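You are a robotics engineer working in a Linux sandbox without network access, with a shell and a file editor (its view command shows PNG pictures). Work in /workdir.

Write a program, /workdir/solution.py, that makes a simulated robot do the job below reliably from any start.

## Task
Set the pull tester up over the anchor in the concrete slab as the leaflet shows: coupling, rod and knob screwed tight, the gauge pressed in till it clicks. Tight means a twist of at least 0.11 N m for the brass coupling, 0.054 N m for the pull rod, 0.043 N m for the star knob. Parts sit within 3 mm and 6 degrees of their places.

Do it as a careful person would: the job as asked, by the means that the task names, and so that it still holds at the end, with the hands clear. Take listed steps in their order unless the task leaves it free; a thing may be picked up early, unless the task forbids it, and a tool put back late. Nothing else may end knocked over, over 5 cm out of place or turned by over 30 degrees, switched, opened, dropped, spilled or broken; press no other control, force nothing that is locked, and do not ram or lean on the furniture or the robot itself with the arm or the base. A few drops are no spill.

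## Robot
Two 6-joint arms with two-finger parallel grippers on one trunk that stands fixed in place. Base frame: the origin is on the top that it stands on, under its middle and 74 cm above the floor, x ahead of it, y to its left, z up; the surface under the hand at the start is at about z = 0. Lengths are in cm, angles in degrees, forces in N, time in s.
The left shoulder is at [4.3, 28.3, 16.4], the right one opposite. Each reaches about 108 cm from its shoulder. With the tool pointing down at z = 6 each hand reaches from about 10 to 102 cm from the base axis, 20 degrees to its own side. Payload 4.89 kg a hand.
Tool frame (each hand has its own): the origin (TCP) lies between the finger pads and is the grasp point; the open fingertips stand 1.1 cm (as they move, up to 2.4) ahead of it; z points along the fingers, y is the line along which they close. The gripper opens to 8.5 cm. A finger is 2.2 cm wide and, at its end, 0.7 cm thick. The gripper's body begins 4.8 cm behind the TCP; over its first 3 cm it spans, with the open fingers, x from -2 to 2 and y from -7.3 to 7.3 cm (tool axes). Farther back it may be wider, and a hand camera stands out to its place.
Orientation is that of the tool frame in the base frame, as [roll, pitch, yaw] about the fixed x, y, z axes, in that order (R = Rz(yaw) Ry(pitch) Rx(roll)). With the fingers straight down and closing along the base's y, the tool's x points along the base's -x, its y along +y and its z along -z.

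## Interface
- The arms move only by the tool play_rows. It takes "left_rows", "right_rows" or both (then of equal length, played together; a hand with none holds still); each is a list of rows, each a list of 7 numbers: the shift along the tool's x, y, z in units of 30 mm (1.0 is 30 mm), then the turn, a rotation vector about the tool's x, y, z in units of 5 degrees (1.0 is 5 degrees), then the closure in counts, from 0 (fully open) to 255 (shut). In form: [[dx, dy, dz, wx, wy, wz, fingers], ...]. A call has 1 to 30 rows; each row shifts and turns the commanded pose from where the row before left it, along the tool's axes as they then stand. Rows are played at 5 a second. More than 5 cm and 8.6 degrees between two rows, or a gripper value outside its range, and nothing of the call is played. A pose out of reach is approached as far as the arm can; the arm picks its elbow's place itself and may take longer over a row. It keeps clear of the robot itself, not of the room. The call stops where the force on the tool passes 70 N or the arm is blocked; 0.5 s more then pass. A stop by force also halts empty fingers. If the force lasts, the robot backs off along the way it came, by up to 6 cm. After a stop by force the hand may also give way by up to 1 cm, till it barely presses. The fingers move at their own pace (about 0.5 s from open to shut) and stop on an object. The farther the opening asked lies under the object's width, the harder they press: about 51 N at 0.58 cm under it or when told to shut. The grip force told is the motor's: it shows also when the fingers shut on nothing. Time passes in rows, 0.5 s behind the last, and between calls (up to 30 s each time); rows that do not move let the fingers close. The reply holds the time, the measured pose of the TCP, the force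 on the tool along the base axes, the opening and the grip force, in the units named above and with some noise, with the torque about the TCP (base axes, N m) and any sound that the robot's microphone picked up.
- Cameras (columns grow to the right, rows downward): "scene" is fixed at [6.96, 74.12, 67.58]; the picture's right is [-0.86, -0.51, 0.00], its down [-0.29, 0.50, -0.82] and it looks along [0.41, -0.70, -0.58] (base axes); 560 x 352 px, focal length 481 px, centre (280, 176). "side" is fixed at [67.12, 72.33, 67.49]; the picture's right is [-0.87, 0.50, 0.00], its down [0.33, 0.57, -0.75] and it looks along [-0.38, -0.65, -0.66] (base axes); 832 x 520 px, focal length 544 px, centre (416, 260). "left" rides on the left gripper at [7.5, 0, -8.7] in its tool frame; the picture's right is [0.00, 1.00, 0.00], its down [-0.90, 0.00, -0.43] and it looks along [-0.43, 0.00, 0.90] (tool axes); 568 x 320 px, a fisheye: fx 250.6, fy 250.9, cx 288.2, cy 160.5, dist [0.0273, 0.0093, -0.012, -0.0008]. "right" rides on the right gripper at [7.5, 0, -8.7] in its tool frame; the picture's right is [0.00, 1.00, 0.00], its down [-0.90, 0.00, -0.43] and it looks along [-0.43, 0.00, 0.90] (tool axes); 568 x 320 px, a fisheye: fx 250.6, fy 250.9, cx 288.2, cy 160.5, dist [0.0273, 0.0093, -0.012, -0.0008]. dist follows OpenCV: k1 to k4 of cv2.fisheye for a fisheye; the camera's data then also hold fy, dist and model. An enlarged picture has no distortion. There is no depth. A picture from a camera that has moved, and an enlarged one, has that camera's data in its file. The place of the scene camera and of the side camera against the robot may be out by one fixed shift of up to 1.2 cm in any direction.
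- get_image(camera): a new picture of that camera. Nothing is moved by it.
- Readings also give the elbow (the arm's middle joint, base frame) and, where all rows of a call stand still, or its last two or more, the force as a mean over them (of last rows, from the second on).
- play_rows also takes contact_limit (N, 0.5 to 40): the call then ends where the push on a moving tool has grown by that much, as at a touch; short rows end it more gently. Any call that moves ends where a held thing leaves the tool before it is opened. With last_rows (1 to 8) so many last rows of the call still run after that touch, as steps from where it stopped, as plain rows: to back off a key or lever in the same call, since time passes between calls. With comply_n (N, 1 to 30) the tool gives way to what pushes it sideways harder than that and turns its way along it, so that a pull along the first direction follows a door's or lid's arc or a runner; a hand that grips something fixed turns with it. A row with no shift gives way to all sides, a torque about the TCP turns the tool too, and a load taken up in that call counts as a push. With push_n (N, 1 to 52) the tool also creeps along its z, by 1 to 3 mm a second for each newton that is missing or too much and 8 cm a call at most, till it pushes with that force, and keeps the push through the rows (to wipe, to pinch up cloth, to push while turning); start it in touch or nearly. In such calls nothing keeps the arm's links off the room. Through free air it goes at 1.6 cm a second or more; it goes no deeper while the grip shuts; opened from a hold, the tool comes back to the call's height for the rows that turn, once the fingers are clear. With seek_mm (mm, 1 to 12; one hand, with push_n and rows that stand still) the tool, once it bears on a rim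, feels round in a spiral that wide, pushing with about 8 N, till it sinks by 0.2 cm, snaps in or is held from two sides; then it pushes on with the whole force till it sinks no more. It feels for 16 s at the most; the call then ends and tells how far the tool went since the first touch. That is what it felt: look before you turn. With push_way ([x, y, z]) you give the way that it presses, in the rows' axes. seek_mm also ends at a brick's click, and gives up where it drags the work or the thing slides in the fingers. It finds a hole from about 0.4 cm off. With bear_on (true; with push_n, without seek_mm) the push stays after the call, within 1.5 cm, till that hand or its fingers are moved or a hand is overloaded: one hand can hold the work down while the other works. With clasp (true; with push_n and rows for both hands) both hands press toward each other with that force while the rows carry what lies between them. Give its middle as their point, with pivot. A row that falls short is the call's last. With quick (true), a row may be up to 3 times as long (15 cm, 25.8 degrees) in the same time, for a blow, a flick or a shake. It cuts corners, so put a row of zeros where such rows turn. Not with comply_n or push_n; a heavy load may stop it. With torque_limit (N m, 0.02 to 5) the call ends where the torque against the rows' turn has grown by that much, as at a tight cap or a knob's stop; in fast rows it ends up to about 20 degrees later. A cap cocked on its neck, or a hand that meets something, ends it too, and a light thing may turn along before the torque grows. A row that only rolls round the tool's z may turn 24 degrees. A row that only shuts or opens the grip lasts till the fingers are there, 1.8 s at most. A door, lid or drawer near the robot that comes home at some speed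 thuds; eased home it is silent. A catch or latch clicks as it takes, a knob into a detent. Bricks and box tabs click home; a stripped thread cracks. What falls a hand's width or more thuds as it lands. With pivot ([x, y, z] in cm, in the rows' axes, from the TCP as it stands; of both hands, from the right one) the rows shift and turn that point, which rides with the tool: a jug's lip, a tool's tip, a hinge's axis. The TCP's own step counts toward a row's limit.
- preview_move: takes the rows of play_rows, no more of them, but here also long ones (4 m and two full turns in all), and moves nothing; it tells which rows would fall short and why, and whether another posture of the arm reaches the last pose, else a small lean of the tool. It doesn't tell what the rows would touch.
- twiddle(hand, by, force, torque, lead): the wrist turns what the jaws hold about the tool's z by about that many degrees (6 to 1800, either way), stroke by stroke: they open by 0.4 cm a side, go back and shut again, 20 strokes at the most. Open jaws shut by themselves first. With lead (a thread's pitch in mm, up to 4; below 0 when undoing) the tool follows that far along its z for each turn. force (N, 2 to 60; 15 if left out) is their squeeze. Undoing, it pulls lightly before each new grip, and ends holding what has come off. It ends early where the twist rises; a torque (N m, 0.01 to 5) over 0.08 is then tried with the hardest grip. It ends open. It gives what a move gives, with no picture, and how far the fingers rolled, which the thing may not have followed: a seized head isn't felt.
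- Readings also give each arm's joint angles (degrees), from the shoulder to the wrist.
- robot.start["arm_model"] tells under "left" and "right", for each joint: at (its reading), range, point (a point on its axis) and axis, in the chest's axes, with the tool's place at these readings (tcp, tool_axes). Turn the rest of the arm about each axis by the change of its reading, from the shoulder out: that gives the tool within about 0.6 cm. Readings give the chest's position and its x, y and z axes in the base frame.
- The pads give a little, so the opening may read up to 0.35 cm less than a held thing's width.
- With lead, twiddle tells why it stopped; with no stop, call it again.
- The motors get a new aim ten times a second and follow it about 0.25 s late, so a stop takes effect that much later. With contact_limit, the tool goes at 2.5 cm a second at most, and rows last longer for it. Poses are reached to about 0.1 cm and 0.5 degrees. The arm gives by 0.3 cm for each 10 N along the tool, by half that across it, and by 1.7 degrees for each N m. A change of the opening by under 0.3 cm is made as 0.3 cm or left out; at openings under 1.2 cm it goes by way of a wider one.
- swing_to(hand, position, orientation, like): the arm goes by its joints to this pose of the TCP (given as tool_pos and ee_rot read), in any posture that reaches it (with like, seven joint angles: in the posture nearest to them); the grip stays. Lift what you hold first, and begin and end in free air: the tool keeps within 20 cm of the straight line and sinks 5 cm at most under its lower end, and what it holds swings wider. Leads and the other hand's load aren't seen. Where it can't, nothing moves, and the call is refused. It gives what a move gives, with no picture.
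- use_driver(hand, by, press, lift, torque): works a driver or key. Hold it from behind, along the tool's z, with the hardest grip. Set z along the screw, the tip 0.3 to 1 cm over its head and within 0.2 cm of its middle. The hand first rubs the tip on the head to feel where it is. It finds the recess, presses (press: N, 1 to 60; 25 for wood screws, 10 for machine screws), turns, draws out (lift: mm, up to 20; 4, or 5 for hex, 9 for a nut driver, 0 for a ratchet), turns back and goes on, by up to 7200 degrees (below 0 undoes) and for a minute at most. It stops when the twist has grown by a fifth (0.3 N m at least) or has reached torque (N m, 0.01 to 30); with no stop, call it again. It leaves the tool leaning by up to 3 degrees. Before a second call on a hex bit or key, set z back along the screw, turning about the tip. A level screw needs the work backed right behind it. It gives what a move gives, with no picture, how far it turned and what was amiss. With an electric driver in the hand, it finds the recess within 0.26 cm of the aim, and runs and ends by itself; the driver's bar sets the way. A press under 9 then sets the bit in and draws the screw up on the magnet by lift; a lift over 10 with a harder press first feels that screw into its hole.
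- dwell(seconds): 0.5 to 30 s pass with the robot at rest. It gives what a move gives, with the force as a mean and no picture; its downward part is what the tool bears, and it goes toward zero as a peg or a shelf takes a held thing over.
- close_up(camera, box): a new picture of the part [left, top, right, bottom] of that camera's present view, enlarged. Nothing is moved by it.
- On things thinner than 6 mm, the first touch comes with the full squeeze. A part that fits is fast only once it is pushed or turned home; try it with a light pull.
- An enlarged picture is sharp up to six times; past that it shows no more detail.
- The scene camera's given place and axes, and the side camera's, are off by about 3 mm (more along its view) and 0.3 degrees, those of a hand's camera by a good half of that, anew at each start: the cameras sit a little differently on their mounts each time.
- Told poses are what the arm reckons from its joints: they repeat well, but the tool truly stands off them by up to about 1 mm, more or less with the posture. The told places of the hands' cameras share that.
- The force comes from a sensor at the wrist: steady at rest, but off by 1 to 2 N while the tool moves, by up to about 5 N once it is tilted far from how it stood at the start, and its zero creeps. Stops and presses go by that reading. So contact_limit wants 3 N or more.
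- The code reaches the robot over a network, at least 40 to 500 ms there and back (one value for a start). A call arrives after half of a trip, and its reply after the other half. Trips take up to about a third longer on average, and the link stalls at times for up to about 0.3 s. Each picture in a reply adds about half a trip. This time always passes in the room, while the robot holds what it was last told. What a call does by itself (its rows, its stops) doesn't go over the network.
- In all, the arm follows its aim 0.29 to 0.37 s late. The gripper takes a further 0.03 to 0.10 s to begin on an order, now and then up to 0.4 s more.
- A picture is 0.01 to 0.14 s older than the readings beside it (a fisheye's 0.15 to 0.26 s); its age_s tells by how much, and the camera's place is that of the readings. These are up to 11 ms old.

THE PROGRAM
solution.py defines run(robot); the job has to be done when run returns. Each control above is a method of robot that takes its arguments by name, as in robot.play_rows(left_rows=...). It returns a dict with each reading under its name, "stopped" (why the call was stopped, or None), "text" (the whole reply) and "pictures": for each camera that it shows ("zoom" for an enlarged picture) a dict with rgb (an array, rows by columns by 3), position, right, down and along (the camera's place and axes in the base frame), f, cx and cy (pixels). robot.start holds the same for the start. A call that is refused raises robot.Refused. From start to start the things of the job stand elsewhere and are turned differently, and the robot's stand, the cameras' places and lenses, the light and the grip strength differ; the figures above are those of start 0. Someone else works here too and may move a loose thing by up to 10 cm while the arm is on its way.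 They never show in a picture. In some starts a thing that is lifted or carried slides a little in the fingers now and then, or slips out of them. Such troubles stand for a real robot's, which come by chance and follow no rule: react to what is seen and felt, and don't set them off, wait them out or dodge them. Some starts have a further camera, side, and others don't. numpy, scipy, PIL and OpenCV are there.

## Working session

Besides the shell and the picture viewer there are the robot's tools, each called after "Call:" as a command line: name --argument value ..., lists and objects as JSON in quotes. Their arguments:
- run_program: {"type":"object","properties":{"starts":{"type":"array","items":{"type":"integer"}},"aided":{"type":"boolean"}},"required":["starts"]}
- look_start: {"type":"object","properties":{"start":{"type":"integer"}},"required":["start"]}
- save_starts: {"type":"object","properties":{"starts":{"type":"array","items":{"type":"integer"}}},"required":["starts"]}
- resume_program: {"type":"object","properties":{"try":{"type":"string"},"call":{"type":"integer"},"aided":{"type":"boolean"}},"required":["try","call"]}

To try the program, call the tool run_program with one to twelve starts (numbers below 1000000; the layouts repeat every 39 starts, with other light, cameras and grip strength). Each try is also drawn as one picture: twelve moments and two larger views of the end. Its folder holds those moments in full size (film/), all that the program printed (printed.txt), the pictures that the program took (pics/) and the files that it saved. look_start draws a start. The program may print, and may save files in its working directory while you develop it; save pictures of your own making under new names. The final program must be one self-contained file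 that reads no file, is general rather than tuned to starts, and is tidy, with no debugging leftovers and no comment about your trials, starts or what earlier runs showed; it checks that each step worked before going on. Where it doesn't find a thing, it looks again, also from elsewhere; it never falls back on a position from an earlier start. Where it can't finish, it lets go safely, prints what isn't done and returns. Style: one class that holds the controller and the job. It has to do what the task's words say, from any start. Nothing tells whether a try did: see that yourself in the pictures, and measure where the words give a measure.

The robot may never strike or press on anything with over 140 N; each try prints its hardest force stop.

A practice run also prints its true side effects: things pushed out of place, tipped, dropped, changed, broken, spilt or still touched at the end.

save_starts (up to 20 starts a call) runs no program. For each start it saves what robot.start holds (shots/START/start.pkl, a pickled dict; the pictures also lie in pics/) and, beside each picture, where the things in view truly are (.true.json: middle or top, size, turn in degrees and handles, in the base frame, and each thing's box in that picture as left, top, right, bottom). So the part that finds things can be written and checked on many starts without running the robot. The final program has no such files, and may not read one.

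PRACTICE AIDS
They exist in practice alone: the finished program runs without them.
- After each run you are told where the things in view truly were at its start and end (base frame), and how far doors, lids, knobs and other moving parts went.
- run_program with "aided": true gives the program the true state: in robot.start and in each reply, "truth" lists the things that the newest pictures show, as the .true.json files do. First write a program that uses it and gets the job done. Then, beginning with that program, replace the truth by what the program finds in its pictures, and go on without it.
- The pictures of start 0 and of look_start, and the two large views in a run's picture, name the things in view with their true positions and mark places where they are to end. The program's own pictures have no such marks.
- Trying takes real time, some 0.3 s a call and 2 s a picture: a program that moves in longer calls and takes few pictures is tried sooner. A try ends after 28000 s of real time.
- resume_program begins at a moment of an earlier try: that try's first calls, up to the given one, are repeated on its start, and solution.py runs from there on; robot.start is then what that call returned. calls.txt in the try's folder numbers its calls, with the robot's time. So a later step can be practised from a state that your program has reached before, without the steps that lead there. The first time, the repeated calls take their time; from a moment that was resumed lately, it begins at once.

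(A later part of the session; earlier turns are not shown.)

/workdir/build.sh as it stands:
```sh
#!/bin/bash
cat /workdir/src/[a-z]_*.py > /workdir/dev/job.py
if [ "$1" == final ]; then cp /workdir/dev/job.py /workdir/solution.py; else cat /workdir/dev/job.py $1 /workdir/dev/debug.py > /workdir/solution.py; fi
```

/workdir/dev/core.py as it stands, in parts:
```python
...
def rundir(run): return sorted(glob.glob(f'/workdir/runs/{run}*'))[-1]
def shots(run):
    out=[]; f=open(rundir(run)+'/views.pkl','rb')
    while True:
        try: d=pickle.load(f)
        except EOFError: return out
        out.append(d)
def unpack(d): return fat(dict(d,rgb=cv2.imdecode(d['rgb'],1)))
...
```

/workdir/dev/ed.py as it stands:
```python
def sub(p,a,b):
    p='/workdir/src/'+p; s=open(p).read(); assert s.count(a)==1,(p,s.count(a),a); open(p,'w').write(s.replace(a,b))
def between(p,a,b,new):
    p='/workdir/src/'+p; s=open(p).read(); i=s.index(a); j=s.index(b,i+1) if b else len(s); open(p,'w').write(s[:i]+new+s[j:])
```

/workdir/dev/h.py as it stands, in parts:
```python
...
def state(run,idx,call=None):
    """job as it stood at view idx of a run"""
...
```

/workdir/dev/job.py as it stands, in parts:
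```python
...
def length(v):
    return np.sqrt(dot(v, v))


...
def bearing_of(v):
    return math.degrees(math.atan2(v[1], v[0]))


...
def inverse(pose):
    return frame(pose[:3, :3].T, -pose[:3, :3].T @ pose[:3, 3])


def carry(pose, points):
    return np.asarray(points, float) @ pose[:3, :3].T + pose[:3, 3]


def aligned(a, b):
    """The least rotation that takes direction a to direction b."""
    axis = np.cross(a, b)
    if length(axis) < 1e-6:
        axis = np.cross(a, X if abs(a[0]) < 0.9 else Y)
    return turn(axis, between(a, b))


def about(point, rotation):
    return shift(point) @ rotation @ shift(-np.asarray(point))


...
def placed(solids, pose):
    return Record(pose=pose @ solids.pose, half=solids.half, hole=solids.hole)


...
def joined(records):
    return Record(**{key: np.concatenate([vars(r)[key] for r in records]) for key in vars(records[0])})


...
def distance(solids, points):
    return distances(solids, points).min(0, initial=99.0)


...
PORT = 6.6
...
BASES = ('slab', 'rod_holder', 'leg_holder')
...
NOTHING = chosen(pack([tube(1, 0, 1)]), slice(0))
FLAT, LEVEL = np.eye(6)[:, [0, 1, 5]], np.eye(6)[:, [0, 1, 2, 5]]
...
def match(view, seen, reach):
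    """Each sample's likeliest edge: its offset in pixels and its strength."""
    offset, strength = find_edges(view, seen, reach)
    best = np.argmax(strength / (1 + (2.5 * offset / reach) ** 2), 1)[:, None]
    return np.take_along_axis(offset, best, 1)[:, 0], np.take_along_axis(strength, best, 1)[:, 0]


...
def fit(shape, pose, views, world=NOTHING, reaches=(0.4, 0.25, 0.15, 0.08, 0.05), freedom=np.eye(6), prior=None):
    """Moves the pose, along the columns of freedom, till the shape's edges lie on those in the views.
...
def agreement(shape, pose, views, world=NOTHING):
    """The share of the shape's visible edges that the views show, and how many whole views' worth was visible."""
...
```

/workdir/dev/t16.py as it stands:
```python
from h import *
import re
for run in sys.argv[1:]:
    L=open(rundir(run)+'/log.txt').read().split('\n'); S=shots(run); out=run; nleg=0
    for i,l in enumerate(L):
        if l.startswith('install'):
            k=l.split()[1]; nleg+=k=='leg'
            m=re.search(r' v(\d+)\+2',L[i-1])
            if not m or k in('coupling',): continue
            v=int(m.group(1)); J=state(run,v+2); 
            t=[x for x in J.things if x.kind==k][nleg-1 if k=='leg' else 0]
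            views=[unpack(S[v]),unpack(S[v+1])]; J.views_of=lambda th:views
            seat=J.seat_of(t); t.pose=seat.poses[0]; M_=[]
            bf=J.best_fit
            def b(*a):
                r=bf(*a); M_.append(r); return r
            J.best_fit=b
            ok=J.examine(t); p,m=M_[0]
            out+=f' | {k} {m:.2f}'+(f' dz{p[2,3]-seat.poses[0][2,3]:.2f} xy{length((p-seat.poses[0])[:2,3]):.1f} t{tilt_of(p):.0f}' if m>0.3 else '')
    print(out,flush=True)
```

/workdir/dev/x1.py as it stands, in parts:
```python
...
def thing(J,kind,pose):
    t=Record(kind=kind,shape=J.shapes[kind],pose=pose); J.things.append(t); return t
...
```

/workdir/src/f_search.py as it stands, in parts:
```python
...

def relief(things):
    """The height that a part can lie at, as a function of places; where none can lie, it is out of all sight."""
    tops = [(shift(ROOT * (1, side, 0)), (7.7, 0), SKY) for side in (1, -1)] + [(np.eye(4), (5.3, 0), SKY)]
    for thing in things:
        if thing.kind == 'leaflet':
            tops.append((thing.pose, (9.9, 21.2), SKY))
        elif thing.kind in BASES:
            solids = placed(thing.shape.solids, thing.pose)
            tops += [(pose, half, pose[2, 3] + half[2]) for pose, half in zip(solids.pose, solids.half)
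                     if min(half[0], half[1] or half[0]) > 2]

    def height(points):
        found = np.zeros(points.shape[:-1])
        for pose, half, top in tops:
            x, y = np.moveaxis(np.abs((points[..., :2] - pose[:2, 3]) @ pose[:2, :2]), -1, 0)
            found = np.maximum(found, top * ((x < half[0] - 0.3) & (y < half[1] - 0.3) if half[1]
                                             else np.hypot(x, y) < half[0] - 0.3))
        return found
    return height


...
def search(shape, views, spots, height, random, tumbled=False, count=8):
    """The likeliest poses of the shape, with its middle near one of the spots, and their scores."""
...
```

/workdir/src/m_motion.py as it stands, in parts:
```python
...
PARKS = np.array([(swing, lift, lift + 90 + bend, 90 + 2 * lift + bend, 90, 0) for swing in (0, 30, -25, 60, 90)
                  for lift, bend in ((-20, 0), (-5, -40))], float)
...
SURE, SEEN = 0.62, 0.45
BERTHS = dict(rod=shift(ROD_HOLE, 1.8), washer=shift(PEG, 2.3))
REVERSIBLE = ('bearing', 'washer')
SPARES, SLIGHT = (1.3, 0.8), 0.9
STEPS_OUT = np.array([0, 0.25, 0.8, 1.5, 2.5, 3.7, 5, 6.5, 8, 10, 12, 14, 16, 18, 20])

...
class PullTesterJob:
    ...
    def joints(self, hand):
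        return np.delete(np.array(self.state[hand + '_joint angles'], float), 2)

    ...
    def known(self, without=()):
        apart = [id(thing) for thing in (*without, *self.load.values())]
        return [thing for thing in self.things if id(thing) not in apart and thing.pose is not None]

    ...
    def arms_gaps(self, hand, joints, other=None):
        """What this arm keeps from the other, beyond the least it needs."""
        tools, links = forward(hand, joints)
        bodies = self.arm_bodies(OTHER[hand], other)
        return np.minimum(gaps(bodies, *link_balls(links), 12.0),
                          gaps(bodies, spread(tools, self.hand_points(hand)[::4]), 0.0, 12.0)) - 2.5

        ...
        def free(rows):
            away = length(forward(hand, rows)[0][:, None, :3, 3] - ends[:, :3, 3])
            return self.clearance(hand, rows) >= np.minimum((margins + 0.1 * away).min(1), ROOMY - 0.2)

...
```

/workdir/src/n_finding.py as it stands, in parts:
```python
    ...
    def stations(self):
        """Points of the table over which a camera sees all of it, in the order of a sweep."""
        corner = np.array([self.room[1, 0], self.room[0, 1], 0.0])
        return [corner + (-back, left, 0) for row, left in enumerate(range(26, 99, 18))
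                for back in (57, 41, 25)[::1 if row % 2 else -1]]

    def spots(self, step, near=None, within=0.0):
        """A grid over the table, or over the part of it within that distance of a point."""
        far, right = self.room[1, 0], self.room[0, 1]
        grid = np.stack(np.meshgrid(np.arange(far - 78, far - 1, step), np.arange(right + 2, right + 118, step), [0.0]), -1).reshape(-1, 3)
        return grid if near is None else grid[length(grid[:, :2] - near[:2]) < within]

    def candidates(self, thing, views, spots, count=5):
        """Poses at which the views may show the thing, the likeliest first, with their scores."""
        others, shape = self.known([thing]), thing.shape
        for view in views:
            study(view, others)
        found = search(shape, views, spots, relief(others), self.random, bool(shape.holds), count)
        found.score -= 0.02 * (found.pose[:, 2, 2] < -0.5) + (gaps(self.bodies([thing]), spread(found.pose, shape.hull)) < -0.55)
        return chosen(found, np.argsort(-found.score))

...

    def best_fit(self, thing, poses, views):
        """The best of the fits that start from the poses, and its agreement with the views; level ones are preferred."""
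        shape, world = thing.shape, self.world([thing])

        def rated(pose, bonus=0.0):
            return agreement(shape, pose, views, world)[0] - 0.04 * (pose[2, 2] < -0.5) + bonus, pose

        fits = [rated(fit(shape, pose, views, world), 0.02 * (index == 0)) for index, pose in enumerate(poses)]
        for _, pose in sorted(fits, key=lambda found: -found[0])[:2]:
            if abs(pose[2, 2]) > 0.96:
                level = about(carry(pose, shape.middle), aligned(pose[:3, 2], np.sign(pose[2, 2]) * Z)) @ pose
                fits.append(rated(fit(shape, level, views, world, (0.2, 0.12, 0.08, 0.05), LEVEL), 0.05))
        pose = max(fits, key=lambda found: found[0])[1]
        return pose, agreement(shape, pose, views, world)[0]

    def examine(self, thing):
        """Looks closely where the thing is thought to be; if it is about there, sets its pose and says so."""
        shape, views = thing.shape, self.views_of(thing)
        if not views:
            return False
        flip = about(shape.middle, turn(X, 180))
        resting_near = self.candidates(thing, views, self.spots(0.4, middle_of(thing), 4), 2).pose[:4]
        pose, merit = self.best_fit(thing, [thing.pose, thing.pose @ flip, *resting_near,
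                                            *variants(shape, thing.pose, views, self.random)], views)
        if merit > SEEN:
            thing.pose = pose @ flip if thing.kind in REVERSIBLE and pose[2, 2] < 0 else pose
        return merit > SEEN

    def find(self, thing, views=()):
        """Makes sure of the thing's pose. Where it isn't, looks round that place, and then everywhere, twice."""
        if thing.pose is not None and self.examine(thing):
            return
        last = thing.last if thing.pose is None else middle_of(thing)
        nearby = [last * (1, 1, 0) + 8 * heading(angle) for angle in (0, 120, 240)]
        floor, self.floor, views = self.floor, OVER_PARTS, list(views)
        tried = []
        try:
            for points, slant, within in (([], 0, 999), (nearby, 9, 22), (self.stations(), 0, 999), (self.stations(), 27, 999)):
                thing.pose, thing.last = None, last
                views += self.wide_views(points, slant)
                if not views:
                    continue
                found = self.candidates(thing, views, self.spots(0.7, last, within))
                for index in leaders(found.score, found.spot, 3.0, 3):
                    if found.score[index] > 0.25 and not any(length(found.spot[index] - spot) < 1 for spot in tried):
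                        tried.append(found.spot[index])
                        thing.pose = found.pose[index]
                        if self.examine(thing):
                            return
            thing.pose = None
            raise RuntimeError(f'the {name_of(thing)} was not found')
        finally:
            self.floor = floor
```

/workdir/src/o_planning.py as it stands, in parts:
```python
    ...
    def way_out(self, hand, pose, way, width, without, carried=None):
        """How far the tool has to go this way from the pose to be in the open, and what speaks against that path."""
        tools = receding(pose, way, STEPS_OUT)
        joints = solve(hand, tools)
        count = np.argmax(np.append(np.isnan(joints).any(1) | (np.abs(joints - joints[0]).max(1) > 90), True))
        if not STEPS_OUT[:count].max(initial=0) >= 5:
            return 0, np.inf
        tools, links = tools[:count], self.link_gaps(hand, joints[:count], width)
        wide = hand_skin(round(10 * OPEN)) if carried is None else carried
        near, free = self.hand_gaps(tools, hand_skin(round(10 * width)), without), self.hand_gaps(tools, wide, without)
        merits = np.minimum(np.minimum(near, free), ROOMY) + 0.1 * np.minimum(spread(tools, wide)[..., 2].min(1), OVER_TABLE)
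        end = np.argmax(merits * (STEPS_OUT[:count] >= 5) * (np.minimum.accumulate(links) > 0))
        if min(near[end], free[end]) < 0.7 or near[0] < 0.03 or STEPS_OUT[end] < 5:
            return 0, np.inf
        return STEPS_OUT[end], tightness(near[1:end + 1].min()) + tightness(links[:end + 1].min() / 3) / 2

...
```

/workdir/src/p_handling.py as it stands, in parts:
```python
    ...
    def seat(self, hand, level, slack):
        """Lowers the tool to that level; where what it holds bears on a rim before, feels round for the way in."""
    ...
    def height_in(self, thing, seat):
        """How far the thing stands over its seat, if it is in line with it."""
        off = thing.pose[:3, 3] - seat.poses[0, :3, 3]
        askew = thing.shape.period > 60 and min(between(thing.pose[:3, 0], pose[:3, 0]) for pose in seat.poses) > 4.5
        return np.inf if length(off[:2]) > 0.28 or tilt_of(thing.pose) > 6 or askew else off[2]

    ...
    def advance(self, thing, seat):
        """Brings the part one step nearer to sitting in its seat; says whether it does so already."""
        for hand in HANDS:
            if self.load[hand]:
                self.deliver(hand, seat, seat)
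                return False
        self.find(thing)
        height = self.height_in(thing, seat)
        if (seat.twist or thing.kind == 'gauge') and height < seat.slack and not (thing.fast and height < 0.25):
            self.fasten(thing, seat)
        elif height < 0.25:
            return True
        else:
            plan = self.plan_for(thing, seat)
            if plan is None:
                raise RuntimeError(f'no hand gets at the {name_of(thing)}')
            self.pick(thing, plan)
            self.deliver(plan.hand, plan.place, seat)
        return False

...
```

```bash
cd /workdir/dev; python3 - <<'E'
from ed import *
sub('o_planning.py',"""        if min(near[end], free[end]) < 0.7 or near[0] < 0.03 or STEPS_OUT[end] < 5:
            return 0, np.inf
""","""        if (min(near[end], free[end]) < 0.7 or near[0] < 0.03 or STEPS_OUT[end] < 5
                or not any(self.arms_gaps(hand, joints[[0, end]], park).min() > 1.5 for park in PARKS[:8])):
            return 0, np.inf
""")
between('n_finding.py',"    def best_fit(","    def examine(",'''    def merit(self, thing, pose, views):
        """How well the views bear out that the thing is at the pose; not at all if another part is there."""
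        shape, parts = thing.shape, [placed(other.shape.solids, other.pose) for other in self.known([thing]) if other.shape.holds]
        within = carry(pose, shape.faces.at - 0.15 * shape.faces.normal)
        if np.mean(distance(joined([NOTHING, *parts]), within) < 0) > 0.25:
            return 0.0
        share, shown = agreement(shape, pose, views, self.world([thing]))
        return share * min(1.0, shown / 0.6)

    def best_fit(self, thing, poses, views):
        """The best of the fits that start from the poses, and its merit; level ones are preferred."""
        shape, world = thing.shape, self.world([thing])

        def rated(pose, bonus=0.0):
            return self.merit(thing, pose, views) - 0.04 * (pose[2, 2] < -0.5) + bonus, pose

        fits = [rated(fit(shape, pose, views, world), 0.02 * (index == 0)) for index, pose in enumerate(poses)]
        for _, pose in sorted(fits, key=lambda found: -found[0])[:2]:
            if abs(pose[2, 2]) > 0.96:
                level = about(carry(pose, shape.middle), aligned(pose[:3, 2], np.sign(pose[2, 2]) * Z)) @ pose
                fits.append(rated(fit(shape, level, views, world, (0.2, 0.12, 0.08, 0.05), LEVEL), 0.05))
        pose = max(fits, key=lambda found: found[0])[1]
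        return pose, self.merit(thing, pose, views)

''')
E
cd ..; ./build.sh; cd dev; python3 t16.py 022_start3 022_start6 022_start13 & python3 t16.py 022_start10 022_start11 022_start14; wait
cat > t17.py <<'E'
from h import *
import re
# true examines: merit, shown, overlap
R_={}
for run in sys.argv[1:]:
    L=open(rundir(run)+'/log.txt').read().split('\n'); S=shots(run)
    for i,l in enumerate(L):
        m=re.match(r' +examine (\w+) v(\d+)\+(\d) True <(\S+) (\S+) (\S+) ',l)
        if m and int(m.group(2))+int(m.group(3))<len(S):
            v,n=int(m.group(2)),int(m.group(3)); J=state(run,v+n); p=np.array([float(x) for x in m.groups()[3:]])
            ts=[t for t in J.things if t.kind==m.group(1) and t.pose is not None and length(t.pose[:3,3]-p)<0.05]
            if not ts: continue
            t=ts[0]; views=[unpack(S[v+j]) for j in range(n)]
            a,sh=agreement(t.shape,t.pose,views,J.world([t]))
            parts=[placed(o.shape.solids,o.pose) for o in J.known([t]) if o.shape.holds]
            ov=np.mean(distance(joined([NOTHING,*parts]),carry(t.pose,t.shape.faces.at-0.15*t.shape.faces.normal))<0)
            R_.setdefault((t.kind,p[2]>6),[]).append((a,sh,ov))
for k in sorted(R_): a=np.array(R_[k]); print(k,len(a),'merit',a[:,0].min().round(2),'shown',a[:,1].min().round(2),'overlap',a[:,2].max().round(2))
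E
python3 t17.py 022_start{3,6,13,10,11,14,8,15}
```

```text
022_start3 | rod 0.20 | leg 0.37 dz-0.65 xy3.4 t79 | leg 0.28 | leg 0.15 | bridge 0.37 dz-5.04 xy7.7 t49 | cell 0.29 | bearing 0.11 | washer 0.37 dz-10.20 xy2.3 t96 | knob 0.18 | gauge 0.17
022_start10 | rod 0.21 | leg 0.39 dz0.20 xy0.4 t12 | leg 0.34 dz1.46 xy8.1 t111 | leg 0.44 dz0.05 xy4.2 t0 | bridge 0.37 dz-0.72 xy6.1 t58 | cell 0.19 | bearing 0.10 | washer 0.65 dz-0.15 xy0.1 t3 | knob 0.20 | gauge 0.27
022_start6 | rod 0.19 | leg 0.28 | leg 0.26 | leg 0.23 | bridge 0.38 dz-0.38 xy5.8 t57 | cell 0.30 | bearing 0.09 | washer 0.46 dz-9.87 xy2.8 t83 | knob 0.19 | gauge 0.27
022_start11 | rod 0.13 | leg 0.21 | leg 0.16 | leg 0.50 dz3.28 xy4.7 t116 | bridge 0.31 dz-0.74 xy7.2 t113 | cell 0.24 | bearing 0.34 dz-9.35 xy3.7 t84 | washer 0.54 dz-9.80 xy2.3 t97 | knob 0.30 dz-8.14 xy6.6 t95 | gauge 0.30
022_start14 | rod 0.17 | leg 0.24 | leg 0.29 | leg 0.16 | bridge 0.13 | cell 0.22 | bearing 0.16 | washer 0.33 dz-10.06 xy4.3 t104 | knob 0.19 | gauge 0.29
022_start13 | rod 0.18 | leg 0.31 dz-1.25 xy8.1 t66 | leg 0.39 dz0.39 xy3.2 t18 | leg 0.28 | bridge 0.11 | cell 0.29 | bearing 0.09 | washer 0.59 dz0.14 xy0.1 t180 | knob 0.22 | gauge 0.11
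('bearing', np.False_) 11 merit 0.74 shown 1.0 overlap 0.0
('bearing', np.True_) 8 merit 0.74 shown 1.55 overlap 0.02
('bridge', np.False_) 9 merit 0.59 shown 2.0 overlap 0.0
('bridge', np.True_) 8 merit 0.62 shown 1.86 overlap 0.04
('cell', np.False_) 11 merit 0.7 shown 1.97 overlap 0.0
('cell', np.True_) 17 merit 0.66 shown 1.43 overlap 0.0
('coupling', np.False_) 14 merit 0.75 shown 2.0 overlap 0.0
('coupling', np.True_) 8 merit 0.79 shown 2.0 overlap 0.0
('gauge', np.False_) 10 merit 0.66 shown 2.0 overlap 0.0
('knob', np.False_) 13 merit 0.64 shown 1.99 overlap 0.0
('knob', np.True_) 8 merit 0.73 shown 2.0 overlap 0.0
('leg', np.False_) 38 merit 0.68 shown 2.0 overlap 0.0
('leg', np.True_) 24 merit 0.7 shown 1.66 overlap 0.0
('rod', np.False_) 8 merit 0.64 shown 2.0 overlap 0.0
('rod', np.True_) 8 merit 0.67 shown 2.0 overlap 0.0
('washer', np.False_) 8 merit 0.77 shown 1.8 overlap 0.0
('washer', np.True_) 8 merit 0.78 shown 1.77 overlap 0.0
```

```bash
cd /workdir/dev; python3 - <<'E'
from ed import *
sub('n_finding.py',"""        if merit > SEEN:
            thing.pose = pose @ flip if thing.kind in REVERSIBLE and pose[2, 2] < 0 else pose
        return merit > SEEN
""","""        if merit < SEEN + 0.1 * (thing.kind in PLAIN):
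            return False
        thing.pose = pose @ flip if thing.kind in REVERSIBLE and pose[2, 2] < 0 else pose
        return True
""")
sub('m_motion.py',"REVERSIBLE = ('bearing', 'washer')\n","REVERSIBLE = ('bearing', 'washer')\nPLAIN = (*REVERSIBLE, 'coupling', 'leg')\n")
sub('n_finding.py',"def candidates(self, thing, views, spots, count=5):","def candidates(self, thing, views, spots, count=5, on_parts=False):")
sub('n_finding.py',"search(shape, views, spots, relief(others), self","search(shape, views, spots, relief(others, on_parts), self")
sub('n_finding.py',"""            for points, slant, within in (([], 0, 999), (nearby, 9, 22), (self.stations(), 0, 999), (self.stations(), 27, 999)):
""","""            for points, slant, within, on_parts in (([], 0, 999, False), (nearby, 9, 22, False), ([], 0, 22, True),
                                                    (self.stations(), 0, 999, False), (self.stations(), 27, 999, True)):
""")
sub('n_finding.py',"self.spots(0.7, last, within))","self.spots(0.7, last, within), on_parts=on_parts)")
sub('f_search.py',"def relief(things):","def relief(things, on_parts=False):")
sub('f_search.py',"elif thing.kind in BASES:","elif thing.kind in BASES or on_parts and thing.pose[2, 2] > 0.98:")
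sub('f_search.py',"if min(half[0], half[1] or half[0]) > 2]","if min(half[0], half[1] or half[0]) > (2 if thing.kind in BASES else 1.1)]")
sub('p_handling.py',"""        self.find(thing)
        height = self.height_in(thing, seat)
""","""        if thing.pose is None and length((thing.last - seat.poses[0, :3, 3])[:2]) < 2.5:
            thing.pose = seat.poses[0]
        self.find(thing)
        height = self.height_in(thing, seat)
""")
E
cd ..; ./build.sh; python3 -c "import solution" ; rm -f log.txt views.pkl calls.pkl
```

```text
(no output)
```

Call:
run_program --starts '[9,12,16,17,18,19,43,41,47,54]'

```text
start 9: the program ran to its end; ended at 1260 s after 404 calls; force stops 0; side effects: none; picture: runs/023_start9/film.png
truly, at the start (base frame, cm): tester leg middle [45.2, 28.3, 3.2], turned 135.0 degrees; tester leg middle [37.6, 12.3, 3.2], turned 133.0 degrees; tester leg middle [48.7, 0.5, 3.2], turned 96.0 degrees; tester bridge middle [19.5, 14.1, 2.5], turned 109.0 degrees; load cell middle [20.4, -34.2, 2.8], turned -162.0 degrees; thrust bearing middle [16.7, -3.1, 0.6], turned -177.0 degrees; hardened washer middle [31.6, -40.0, 2.5], turned -84.0 degrees; brass coupling middle [49.8, -19.3, 1.7], turned 115.0 degrees; pull rod middle [37.0, -25.1, 7.1], turned -84.0 degrees; star knob middle [47.0, -12.7, 1.6], turned 172.0 degrees; force gauge middle [46.6, -36.2, 2.0], turned 17.0 degrees; pull tester leaflet middle [61.4, 21.5, 13.3], turned -90.0 degrees; leg and bridge holder middle [21.0, 15.0, 1.5], turned -56.0 degrees; gauge holder middle [30.1, -33.5, 1.4], turned -84.0 degrees
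truly, at the end (base frame, cm): tester leg middle [29.3, -9.2, 10.2], turned 57.0 degrees; tester leg middle [37.4, -4.5, 10.2], turned 108.0 degrees; tester leg middle [29.3, 0.2, 10.2], turned 140.0 degrees; tester bridge middle [31.3, -5.7, 13.5], turned 150.0 degrees; load cell middle [32.0, -7.0, 16.0], turned -89.0 degrees; thrust bearing middle [32.0, -4.5, 18.0], turned 118.0 degrees; hardened washer middle [32.0, -4.5, 18.7], turned -22.0 degrees; brass coupling middle [32.0, -4.5, 8.5], turned -26.0 degrees; pull rod middle [32.0, -4.5, 14.5], turned 138.0 degrees; star knob middle [32.0, -4.5, 20.4], turned 29.0 degrees; force gauge middle [32.1, -11.1, 17.7], turned 94.0 degrees; gauge holder middle [30.1, -33.5, 1.4], turned -84.0 degrees; leg and bridge holder middle [21.0, 15.0, 1.5], turned -56.0 degrees; pull tester leaflet middle [61.4, 21.5, 13.3], turned -90.0 degrees
The pull tester is set up.

start 12: the program ran to its end; ended at 1190 s after 402 calls; force stops 0; side effects: none; picture: runs/023_start12/film.png
truly, at the start (base frame, cm): tester leg middle [42.2, 33.2, 3.2], turned -31.0 degrees; tester leg middle [22.2, 37.5, 3.2], turned -10.0 degrees; tester leg middle [49.7, -4.4, 3.2], turned 64.0 degrees; tester bridge middle [13.6, 14.9, 1.9], turned 103.0 degrees; load cell middle [19.4, -37.3, 1.4], turned -59.0 degrees; thrust bearing middle [14.6, -8.6, 0.6], turned 74.0 degrees; hardened washer middle [32.6, -30.8, 2.5], turned -88.0 degrees; brass coupling middle [45.8, -30.4, 1.7], turned 83.0 degrees; pull rod middle [39.0, -16.3, 7.1], turned -88.0 degrees; star knob middle [34.9, -42.0, 1.6], turned 113.0 degrees; force gauge middle [32.1, -16.9, 3.4], turned 97.0 degrees; pull tester leaflet middle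 [58.5, 25.4, 13.3], turned -90.0 degrees
truly, at the end (base frame, cm): tester leg middle [29.3, 5.2, 10.2], turned -76.0 degrees; tester leg middle [29.3, -4.2, 10.2], turned -35.0 degrees; tester leg middle [37.4, 0.5, 10.2], turned 75.0 degrees; tester bridge middle [31.3, -0.6, 13.5], turned 150.0 degrees; load cell middle [32.0, -2.0, 16.0], turned -90.0 degrees; thrust bearing middle [32.0, 0.5, 18.0], turned 100.0 degrees; hardened washer middle [32.0, 0.4, 18.7], turned -44.0 degrees; brass coupling middle [32.0, 0.5, 8.5], turned -60.0 degrees; pull rod middle [32.0, 0.5, 14.5], turned 114.0 degrees; star knob middle [32.0, 0.5, 20.4], turned -34.0 degrees; force gauge middle [32.0, -6.1, 17.7], turned 125.0 degrees; leg and bridge holder middle [26.3, 22.5, 1.5], turned -79.0 degrees; gauge holder middle [31.5, -24.2, 1.4], turned -88.0 degrees; pull tester leaflet middle [58.5, 25.4, 13.3], turned -90.0 degrees
The pull tester is set up.

start 16: the program ran to its end; ended at 1263 s after 430 calls; force stops 0; side effects: none; picture: runs/023_start16/film.png
truly, at the start (base frame, cm): tester leg middle [46.6, 12.7, 3.2], turned 103.0 degrees; tester leg middle [46.5, 34.7, 3.2], turned 160.0 degrees; tester leg middle [52.1, 12.1, 3.2], turned 34.0 degrees; tester bridge middle [27.8, 26.9, 2.7], turned 34.0 degrees; load cell middle [29.8, -8.7, 2.0], turned -51.0 degrees; thrust bearing middle [38.1, -7.6, 2.0], turned 52.0 degrees; hardened washer middle [42.3, -24.6, 2.5], turned -88.0 degrees; brass coupling middle [47.5, -0.5, 1.7], turned 161.0 degrees; pull rod middle [48.8, -10.1, 7.1], turned -88.0 degrees; star knob middle [16.4, -20.7, 1.6], turned 13.0 degrees; force gauge middle [53.3, -23.3, 1.6], turned -43.0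 degrees; pull tester leaflet middle [61.4, 36.5, 13.3], turned -90.0 degrees; gauge holder middle [41.3, -18.0, 1.4], turned -88.0 degrees
truly, at the end (base frame, cm): tester leg middle [29.3, 15.2, 10.2], turned 100.0 degrees; tester leg middle [37.4, 10.5, 10.2], turned 119.0 degrees; tester leg middle [29.3, 5.8, 10.2], turned -22.0 degrees; tester bridge middle [31.4, 11.7, 13.5], turned 30.0 degrees; load cell middle [32.1, 8.0, 16.0], turned -87.0 degrees; thrust bearing middle [32.0, 10.6, 18.0], turned 72.0 degrees; hardened washer middle [32.0, 10.5, 18.7], turned -48.0 degrees; brass coupling middle [32.0, 10.5, 8.5], turned -17.0 degrees; pull rod middle [32.0, 10.5, 14.5], turned 114.0 degrees; star knob middle [32.0, 10.5, 20.4], turned -165.0 degrees; force gauge middle [32.3, 4.0, 17.8], turned 70.0 degrees; gauge holder middle [41.3, -18.0, 1.4], turned -88.0 degrees; pull tester leaflet middle [61.4, 36.5, 13.3], turned -90.0 degrees; leg and bridge holder middle [27.7, 35.3, 1.5], turned -59.0 degrees
Trying again: the fingers met something on their way to the cell.
The pull tester is set up.

start 17: the program ran to its end; ended at 1286 s after 442 calls; force stops 0; side effects: none; picture: runs/023_start17/film.png
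truly, at the start (base frame, cm): tester leg middle [44.0, 31.7, 3.2], turned -172.0 degrees; tester leg middle [53.9, 5.8, 3.2], turned 111.0 degrees; tester leg middle [24.5, 11.8, 3.2], turned -17.0 degrees; tester bridge middle [22.0, 36.2, 2.0], turned 11.0 degrees; load cell middle [14.5, -22.9, 1.4], turned -119.0 degrees; thrust bearing middle [54.7, -11.3, 0.6], turned -99.0 degrees; hardened washer middle [30.7, -33.6, 2.5], turned -86.0 degrees; brass coupling middle [33.6, -42.4, 1.7], turned 54.0 degrees; pull rod middle [36.6, -18.9, 7.1], turned -86.0 degrees; star knob middle [24.5, -40.7, 1.9], turned 144.0 degrees; force gauge middle [30.0, -19.7, 3.4], turned -157.0 degrees; pull tester leaflet middle [61.2, 30.8, 13.3], turned -92.0 degrees; leg and bridge holder middle [28.1, 26.1, 1.5], turned -82.0 degrees
truly, at the end (base frame, cm): tester leg middle [29.3, 5.2, 10.2], turned 138.0 degrees; tester leg middle [29.3, -4.2, 10.2], turned 24.0 degrees; tester leg middle [37.4, 0.5, 10.2], turned -60.0 degrees; tester bridge middle [31.3, 1.7, 13.5], turned 30.0 degrees; load cell middle [32.0, -2.1, 16.0], turned -88.0 degrees; thrust bearing middle [31.9, 0.5, 18.0], turned -103.0 degrees; hardened washer middle [32.0, 0.5, 18.7], turned -33.0 degrees; brass coupling middle [32.0, 0.5, 8.5], turned -58.0 degrees; pull rod middle [32.0, 0.5, 14.5], turned 130.0 degrees; star knob middle [32.0, 0.5, 20.4], turned 56.0 degrees; force gauge middle [32.1, -6.1, 17.7], turned -121.0 degrees; gauge holder middle [29.4, -27.1, 1.4], turned -86.0 degrees
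The pull tester is set up.

start 18: the program ran to its end; ended at 1376 s after 426 calls; force stops 0; side effects: none; picture: runs/023_start18/film.png
truly, at the start (base frame, cm): tester leg middle [36.4, 18.0, 3.2], turned 111.0 degrees; tester leg middle [35.1, 31.9, 3.2], turned -173.0 degrees; tester leg middle [41.1, 9.7, 3.2], turned 12.0 degrees; tester bridge middle [13.9, 13.8, 2.5], turned -85.0 degrees; load cell middle [21.5, -27.3, 3.1], turned 36.0 degrees; thrust bearing middle [19.6, -46.3, 1.5], turned 75.0 degrees; hardened washer middle [30.7, -42.8, 2.5], turned -96.0 degrees; brass coupling middle [24.7, -52.5, 1.7], turned -113.0 degrees; pull rod middle [39.1, -29.4, 7.1], turned -96.0 degrees; star knob middle [33.3, -25.9, 3.0], turned 4.0 degrees; force gauge middle [46.7, -44.9, 2.0], turned 117.0 degrees; pull tester leaflet middle [60.8, 18.2, 13.3], turned -89.0 degrees; leg and bridge holder middle [21.2, 16.7, 1.5], turned -64.0 degrees; gauge holder middle [30.6, -36.2, 1.4], turned -96.0 degrees
truly, at the end (base frame, cm): tester leg middle [37.4, -9.5, 10.2], turned 80.0 degrees; tester leg middle [29.3, -4.8, 10.2], turned 138.0 degrees; tester leg middle [29.3, -14.2, 10.2], turned -2.0 degrees; tester bridge middle [33.4, -9.4, 13.5], turned -90.0 degrees; load cell middle [32.1, -12.1, 16.0], turned -89.0 degrees; thrust bearing middle [32.0, -9.5, 18.0], turned 75.0 degrees; hardened washer middle [32.0, -9.5, 18.7], turned -56.0 degrees; brass coupling middle [32.0, -9.5, 8.5], turned -105.0 degrees; pull rod middle [32.0, -9.5, 14.5], turned 124.0 degrees; star knob middle [32.0, -9.5, 20.4], turned -168.0 degrees; force gauge middle [32.2, -16.1, 17.7], turned -157.0 degrees; gauge holder middle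 [30.6, -36.2, 1.4], turned -96.0 degrees; pull tester leaflet middle [60.8, 18.2, 13.3], turned -89.0 degrees; leg and bridge holder middle [21.2, 16.7, 1.5], turned -64.0 degrees
The pull tester is set up.

start 19: the program ran to its end; ended at 1166 s after 403 calls; force stops 0; side effects: none; picture: runs/023_start19/film.png
truly, at the start (base frame, cm): tester leg middle [39.8, 24.2, 3.2], turned 159.0 degrees; tester leg middle [42.8, 35.1, 3.2], turned -80.0 degrees; tester leg middle [53.9, 7.8, 3.2], turned 42.0 degrees; tester bridge middle [12.8, 22.4, 1.8], turned -171.0 degrees; load cell middle [21.6, -25.0, 2.0], turned 0.0 degrees; thrust bearing middle [23.3, -38.7, 0.6], turned -155.0 degrees; hardened washer middle [33.9, -29.4, 2.5], turned -91.0 degrees; brass coupling middle [18.8, -13.2, 1.7], turned 80.0 degrees; pull rod middle [41.2, -15.3, 7.1], turned -91.0 degrees; star knob middle [45.6, -28.0, 1.9], turned 81.0 degrees; force gauge middle [49.8, -5.7, 2.0], turned 112.0 degrees; pull tester leaflet middle [61.4, 32.8, 13.3], turned -91.0 degrees; gauge holder middle [33.2, -22.7, 1.4], turned -91.0 degrees
truly, at the end (base frame, cm): tester leg middle [37.4, 5.5, 10.2], turned 132.0 degrees; tester leg middle [29.3, 10.2, 10.2], turned -116.0 degrees; tester leg middle [29.3, 0.8, 10.2], turned -43.0 degrees; tester bridge middle [33.3, 5.5, 13.5], turned -90.0 degrees; load cell middle [32.0, 3.0, 16.0], turned -89.0 degrees; thrust bearing middle [32.0, 5.6, 18.0], turned -159.0 degrees; hardened washer middle [32.0, 5.5, 18.7], turned -35.0 degrees; brass coupling middle [32.0, 5.5, 8.5], turned -65.0 degrees; pull rod middle [32.0, 5.5, 14.5], turned 124.0 degrees; star knob middle [32.0, 5.5, 20.4], turned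 -30.0 degrees; force gauge middle [32.0, -1.1, 17.8], turned 124.0 degrees; gauge holder middle [33.2, -22.7, 1.4], turned -91.0 degrees; leg and bridge holder middle [24.6, 30.8, 1.5], turned -85.0 degrees; pull tester leaflet middle [61.4, 32.8, 13.3], turned -91.0 degrees
The pull tester is set up.

start 43: the program ran to its end; ended at 1229 s after 413 calls; force stops 0; side effects: none; picture: runs/023_start43/film.png
truly, at the start (base frame, cm): tester leg middle [43.3, -10.5, 3.2], turned 144.0 degrees; tester leg middle [11.5, 0.0, 3.2], turned -178.0 degrees; tester leg middle [36.5, 10.7, 3.2], turned 97.0 degrees; tester bridge middle [9.5, 18.6, 2.1], turned 166.0 degrees; load cell middle [41.5, -25.0, 1.4], turned 90.0 degrees; thrust bearing middle [11.1, -13.2, 0.6], turned 92.0 degrees; hardened washer middle [28.3, -37.6, 2.5], turned -90.0 degrees; brass coupling middle [39.5, -42.7, 1.7], turned -61.0 degrees; pull rod middle [35.3, -23.4, 7.1], turned -90.0 degrees; star knob middle [12.2, -23.0, 1.6], turned -17.0 degrees; force gauge middle [31.8, -43.3, 1.6], turned 109.0 degrees; pull tester leaflet middle [56.8, 18.8, 13.3], turned -91.0 degrees; gauge holder middle [27.5, -31.0, 1.4], turned -90.0 degrees
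truly, at the end (base frame, cm): tester leg middle [32.4, -4.5, 10.2], turned 164.0 degrees; tester leg middle [24.3, -9.1, 10.2], turned -152.0 degrees; tester leg middle [24.3, 0.2, 10.2], turned 127.0 degrees; tester bridge middle [26.4, -5.6, 13.5], turned 150.0 degrees; load cell middle [27.0, -7.1, 16.0], turned -89.0 degrees; thrust bearing middle [27.0, -4.5, 18.0], turned 90.0 degrees; hardened washer middle [27.0, -4.6, 18.7], turned -23.0 degrees; brass coupling middle [27.0, -4.5, 8.5], turned -117.0 degrees; pull rod middle [27.0, -4.5, 14.5], turned 122.0 degrees; star knob middle [27.0, -4.5, 20.4], turned 178.0 degrees; force gauge middle [27.1, -11.2, 17.7], turned 166.0 degrees; gauge holder middle [27.5, -31.0, 1.4], turned -90.0 degrees
Trying again: the coupling's thread did not catch.
The pull tester is set up.

start 41: the program ran to its end; ended at 1271 s after 452 calls; force stops 0; side effects: none; picture: runs/023_start41/film.png
truly, at the start (base frame, cm): tester leg middle [22.8, 14.8, 3.2], turned 64.0 degrees; tester leg middle [46.9, 4.0, 3.2], turned -146.0 degrees; tester leg middle [32.9, 37.6, 3.2], turned 13.0 degrees; tester bridge middle [26.3, 23.9, 2.5], turned -173.0 degrees; load cell middle [35.7, -40.5, 2.0], turned 88.0 degrees; thrust bearing middle [12.4, -1.9, 0.6], turned -171.0 degrees; hardened washer middle [36.1, -32.6, 2.5], turned -90.0 degrees; brass coupling middle [21.5, -26.8, 1.4], turned -85.0 degrees; pull rod middle [43.1, -18.4, 7.1], turned -90.0 degrees; star knob middle [24.3, -42.4, 1.6], turned 75.0 degrees; force gauge middle [44.4, -11.1, 2.0], turned 161.0 degrees; pull tester leaflet middle [60.0, 25.3, 13.3], turned -90.0 degrees; leg and bridge holder middle [35.9, 25.0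, 1.5], turned -93.0 degrees; gauge holder middle [35.3, -26.0, 1.4], turned -90.0 degrees
truly, at the end (base frame, cm): tester leg middle [37.4, 0.5, 10.2], turned 58.0 degrees; tester leg middle [29.3, 5.2, 10.2], turned -166.0 degrees; tester leg middle [29.3, -4.2, 10.2], turned -84.0 degrees; tester bridge middle [31.3, -0.7, 13.5], turned 150.0 degrees; load cell middle [32.1, -2.0, 16.0], turned -89.0 degrees; thrust bearing middle [32.0, 0.5, 18.0], turned 111.0 degrees; hardened washer middle [32.0, 0.5, 18.7], turned -45.0 degrees; brass coupling middle [32.0, 0.5, 8.5], turned -11.0 degrees; pull rod middle [32.0, 0.5, 14.5], turned 123.0 degrees; star knob middle [32.0, 0.5, 20.4], turned -120.0 degrees; force gauge middle [32.2, -6.0, 17.8], turned 153.0 degrees; gauge holder middle [35.3, -26.0, 1.4], turned -90.0 degrees
The pull tester is set up.

start 47: the program ran to its end; ended at 1230 s after 427 calls; force stops 0; side effects: none; picture: runs/023_start47/film.png
truly, at the start (base frame, cm): tester leg middle [36.8, 30.0, 3.2], turned 122.0 degrees; tester leg middle [8.1, 21.1, 3.2], turned 169.0 degrees; tester leg middle [35.8, 6.8, 3.2], turned -51.0 degrees; tester bridge middle [19.7, 27.4, 2.5], turned 85.0 degrees; load cell middle [6.5, -11.6, 1.4], turned -125.0 degrees; thrust bearing middle [0.0, -28.2, 0.6], turned 97.0 degrees; hardened washer middle [21.1, -30.5, 2.5], turned -90.0 degrees; brass coupling middle [19.9, -41.2, 1.7], turned 135.0 degrees; pull rod middle [28.1, -16.3, 7.1], turned -90.0 degrees; star knob middle [39.1, -31.8, 1.6], turned 100.0 degrees; force gauge middle [34.3, -1.3, 2.0], turned 129.0 degrees; pull tester leaflet middle [51.4, 26.5, 13.3], turned -90.0 degrees; leg and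 bridge holder middle [23.4, 27.0, 1.5], turned -95.0 degrees
truly, at the end (base frame, cm): tester leg middle [27.4, 0.5, 10.2], turned 71.0 degrees; tester leg middle [19.3, -4.2, 10.2], turned 134.0 degrees; tester leg middle [19.3, 5.2, 10.2], turned -60.0 degrees; tester bridge middle [21.3, 1.7, 13.5], turned 30.0 degrees; load cell middle [22.0, -2.0, 16.0], turned -89.0 degrees; thrust bearing middle [22.0, 0.5, 18.0], turned 40.0 degrees; hardened washer middle [22.0, 0.5, 18.7], turned -55.0 degrees; brass coupling middle [22.0, 0.5, 8.5], turned -79.0 degrees; pull rod middle [22.0, 0.5, 14.5], turned 107.0 degrees; star knob middle [22.0, 0.5, 20.4], turned -30.0 degrees; force gauge middle [22.0, -6.0, 17.8], turned -7.0 degrees; gauge holder middle [20.3, -23.9, 1.4], turned -90.0 degrees; leg and bridge holder middle [23.4, 27.0, 1.5], turned -95.0 degrees; pull tester leaflet middle [51.4, 26.5, 13.3], turned -90.0 degrees
The pull tester is set up.

start 54: the program ran to its end; ended at 1287 s after 408 calls; force stops 0; side effects: none; picture: runs/023_start54/film.png
truly, at the start (base frame, cm): tester leg middle [45.8, 12.9, 3.2], turned -175.0 degrees; tester leg middle [41.5, 33.6, 3.2], turned -114.0 degrees; tester leg middle [48.0, 31.9, 3.2], turned 88.0 degrees; tester bridge middle [28.2, 11.0, 2.2], turned -103.0 degrees; load cell middle [15.7, -25.5, 2.0], turned 56.0 degrees; thrust bearing middle [31.6, -17.1, 0.9], turned -99.0 degrees; hardened washer middle [27.5, -38.0, 2.5], turned -93.0 degrees; brass coupling middle [33.7, -46.8, 1.7], turned 57.0 degrees; pull rod middle [35.2, -24.2, 7.1], turned -93.0 degrees; star knob middle [24.8, -30.2, 3.0], turned -64.0 degrees; force gauge middle [48.5, -36.6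, 2.0], turned 149.0 degrees; pull tester leaflet middle [61.8, 18.9, 13.3], turned -90.0 degrees
truly, at the end (base frame, cm): tester leg middle [37.4, -4.5, 10.2], turned 177.0 degrees; tester leg middle [29.3, -9.2, 10.2], turned 157.0 degrees; tester leg middle [29.3, 0.2, 10.2], turned 43.0 degrees; tester bridge middle [33.4, -4.5, 13.5], turned -90.0 degrees; load cell middle [32.0, -7.0, 16.0], turned -89.0 degrees; thrust bearing middle [31.9, -4.5, 18.0], turned -49.0 degrees; hardened washer middle [32.0, -4.5, 18.7], turned -23.0 degrees; brass coupling middle [32.0, -4.5, 8.5], turned -46.0 degrees; pull rod middle [32.0, -4.5, 14.5], turned 126.0 degrees; star knob middle [32.0, -4.5, 20.4], turned 117.0 degrees; force gauge middle [32.1, -11.0, 17.8], turned -142.0 degrees; leg and bridge holder middle [30.3, 20.1, 1.5], turned -92.0 degrees; gauge holder middle [27.0, -31.4, 1.4], turned -93.0 degrees; pull tester leaflet middle [61.8, 18.9, 13.3], turned -90.0 degrees
The pull tester is set up.
```

```bash
cd /workdir/dev; cat > t18.py <<'E'
from h import *
import re
for run in sorted(glob.glob('/workdir/runs/02[23]_*')):
    run=os.path.basename(run); L=open(rundir(run)+'/log.txt').read().split('\n'); S=shots(run); out=run
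    for i,l in enumerate(L):
        m=re.match(r' +examine cell v(\d+)\+(\d) True <(\S+) (\S+) (\S+) ',l)
        if m and float(m.group(5))>10:
            v=int(m.group(1))+int(m.group(2)); T=dict(S[v]['things']); rel=inverse(T['slab'])@T['cell']
            out+=f" | yaw {bearing_of(rel[:3,0]):.1f} at {rel[:2,3].round(2)} port {carry(rel,PORT*X)[:2].round(2)}"
    print(out,'slab yaw %.2f'%bearing_of(T['slab'][:3,0]))
E
python3 t18.py; grep -n -A22 'install cell' ../runs/023_start16/log.txt | cut -c1-170; grep -B8 -A12 'did not catch' ../runs/023_start43/log.txt | cut -c1-170
```

```text
022_start10 | yaw -90.5 at [ 0.07 -0.01] port [ 0.01 -6.61] | yaw -89.8 at [0.06 0.03] port [ 0.08 -6.57] slab yaw 0.04
022_start11 | yaw -89.8 at [0.03 0.01] port [ 0.06 -6.59] | yaw -89.8 at [0.03 0.06] port [ 0.05 -6.54] | yaw -90.1 at [0.03 0.08] port [ 0.02 -6.52] slab yaw 0.00
022_start13 | yaw -90.0 at [0.04 0.02] port [ 0.04 -6.58] | yaw -90.0 at [0.06 0.03] port [ 0.07 -6.57] slab yaw -0.08
022_start14 | yaw -90.0 at [0.02 0.02] port [ 0.02 -6.58] | yaw -89.8 at [ 0.03 -0.01] port [ 0.05 -6.61] slab yaw 0.15
022_start15 | yaw -90.2 at [-0.02 -0.  ] port [-0.04 -6.6 ] | yaw -90.5 at [0.01 0.02] port [-0.05 -6.58] slab yaw 0.11
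022_start3 | yaw -90.4 at [0.02 0.08] port [-0.03 -6.52] | yaw -90.2 at [-0.03 -0.  ] port [-0.06 -6.6 ] slab yaw -0.15
022_start6 | yaw -90.4 at [-0.04 -0.05] port [-0.09 -6.65] | yaw -90.2 at [-0.01 -0.03] port [-0.04 -6.63] slab yaw 0.18
022_start8 | yaw -90.4 at [0.01 0.11] port [-0.04 -6.49] | yaw -90.3 at [0.   0.06] port [-0.03 -6.53] slab yaw 0.02
023_start12 | yaw -90.9 at [0.05 0.01] port [-0.06 -6.59] | yaw -90.4 at [0.04 0.01] port [-0.01 -6.59] slab yaw -0.05
023_start16 | yaw -89.7 at [0.04 0.04] port [ 0.07 -6.56] | yaw -89.5 at [0.04 0.09] port [ 0.09 -6.51] slab yaw 0.05
023_start17 | yaw -89.5 at [-0.02  0.02] port [ 0.04 -6.58] | yaw -89.5 at [-0.03 -0.01] port [ 0.02 -6.61] slab yaw -0.01
023_start18 | yaw -90.0 at [ 0.05 -0.07] port [ 0.05 -6.67] | yaw -89.4 at [ 0.   -0.04] port [ 0.07 -6.64] slab yaw 0.08
023_start19 | yaw -90.2 at [ 0.07 -0.01] port [ 0.05 -6.61] | yaw -90.2 at [-0.    0.06] port [-0.02 -6.54] slab yaw 0.01
023_start41 | yaw -89.6 at [0.06 0.04] port [ 0.11 -6.56] | yaw -89.5 at [0.06 0.04] port [ 0.12 -6.56] slab yaw -0.09
023_start43 | yaw -89.7 at [-0.04 -0.05] port [-0.   -6.65] | yaw -89.9 at [ 0.01 -0.03] port [ 0.03 -6.63] slab yaw 0.14
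023_start47 | yaw -89.6 at [-0.06  0.  ] port [-0.01 -6.6 ] | yaw -89.8 at [-0.03  0.01] port [-0.   -6.59] slab yaw 0.04
023_start54 | yaw -89.3 at [0.03 0.06] port [ 0.11 -6.54] | yaw -89.4 at [0.01 0.07] port [ 0.08 -6.53] slab yaw 0.05
023_start9 | yaw -89.2 at [-0.03  0.03] port [ 0.06 -6.56] | yaw -89.4 at [-0.03 -0.01] port [ 0.04 -6.61] slab yaw 0.08
87:install cell t729 #248
88- examine cell v73+2 True <28.24 -6.86 0.36 t6 y-51> m0.67 
89- plan cell @<31.98 10.50 14.62 t0 y-90> 50  l cost0.5 lean0 g<0.00 0.00 2.35 t180 y180> sp1.3 st8.0 lift[0.00 0.00 8.00]  
90- pick cell t737 #252
91-  confirm cell v75+1 <28.24 -6.85 0.36 t6 y-51>  
92-  #257 l cont5 p[27.99 -6.95 4.66] F[0.80 0.68 -0.58] w6.32 the arm was blocked (forearm on something outside); the comm 
93- pick cell !! the fingers met something on their way to the cell
94- recover  t753 #257
95- examine cell v76+2 True <28.28 -6.86 0.33 t7 y-51> m0.78 
96- plan cell @<31.98 10.50 14.62 t0 y-90> 50  r cost0.6 lean0 g<0.00 0.00 2.35 t180 y-15> sp1.3 st8.0 lift[0.00 0.00 8.00]  
97- pick cell t763 #264
98-  confirm cell v78+1 <28.28 -6.83 0.33 t7 y-51>  
99- put right t788 #273
100-  check_grip right v79+1 (0.69 0.70)  <0.04 0.01 2.39 t180 y-15> 
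101-  check_grip right v80+1 (0.72 0.72)  <0.04 0.01 2.39 t179 y-15> 
102-  #281 r cont5 p[31.99 10.57 17.02] F[-0.10 0.50 -1.60] w4.84 TOUCH 
103- examine cell v81+2 True <32.02 10.55 14.61 t0 y-90> m0.71 
104-install bearing t823 #290
105- examine bearing v83+2 True <38.10 -7.60 1.33 t0 y-63> m0.79 
106- plan bearing @<31.98 10.50 17.42 t0 y0> 50  r cost1.0 lean0 g<0.00 0.00 2.50 t180 y-90> sp1.3 st6.5 lift[0.00 0.00 8.00]  
107- pick bearing t832 #294
108-  confirm bearing v85+1 <38.09 -7.62 1.33 t0 y-63>  
109- put right t851 #302
 examine coupling v31+2 True <39.54 -42.70 -0.01 t0 y-95> m0.80 
 plan coupling @<27.01 -4.45 6.80 t0 y0> 50  r cost0.0 lean0 g<0.00 0.00 3.15 t180 y-105> sp1.3 st6.5 lift[0.00 0.00 10.00]  
 pick coupling t164 #73
  confirm coupling v33+1 <39.50 -42.68 -0.01 t0 y-95>  
 put right t180 #81
  check_grip right v34+1 (0.83 0.84)  <-0.02 0.01 3.06 t180 y-105> 
  check_grip right v35+1 (0.83 0.83)  <-0.01 0.01 3.05 t179 y-105> 
  #88 r cont5 p[27.08 -4.46 10.70] F[-0.90 0.20 1.20] w2.52 TOUCH 
 start_thread right !! the coupling's thread did not catch
 recover  t199 #90
 put right t204 #93
  check_grip right v36+1 (0.81 0.82)  <-0.00 0.01 3.05 t179 y-105> 
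  check_grip right v37+1 (0.82 0.81)  <0.01 0.02 3.04 t179 y-105> 
  #100 r cont5 p[27.01 -4.52 10.48] F[-0.50 0.40 0.60] w2.52 TOUCH 
 start_thread right  (-1.42 6.09)  
 #106 r by1800 torq0.22 p[26.98 -4.49 10.00] F[-0.49 0.73 0.53] w3.85  
 #107 r by1800 torq0.22 p[26.99 -4.50 9.86] F[-0.53 1.06 0.53] w3.92 the twist at the wrist rose to the torque asked for 
 examine coupling v38+2 True <27.00 -4.48 6.83 t0 y-120> m0.85 
install rod t336 #114
 examine rod v40+2 True <35.29 -23.35 1.78 t0 y135> m0.70 
 plan rod @<27.01 -4.45 9.20 t0 y0> 50  r cost0.0 lean0 g<0.00 0.00 8.98 t180 y60> sp1.3 st6.5 lift[0.00 0.00 6.50]  
```

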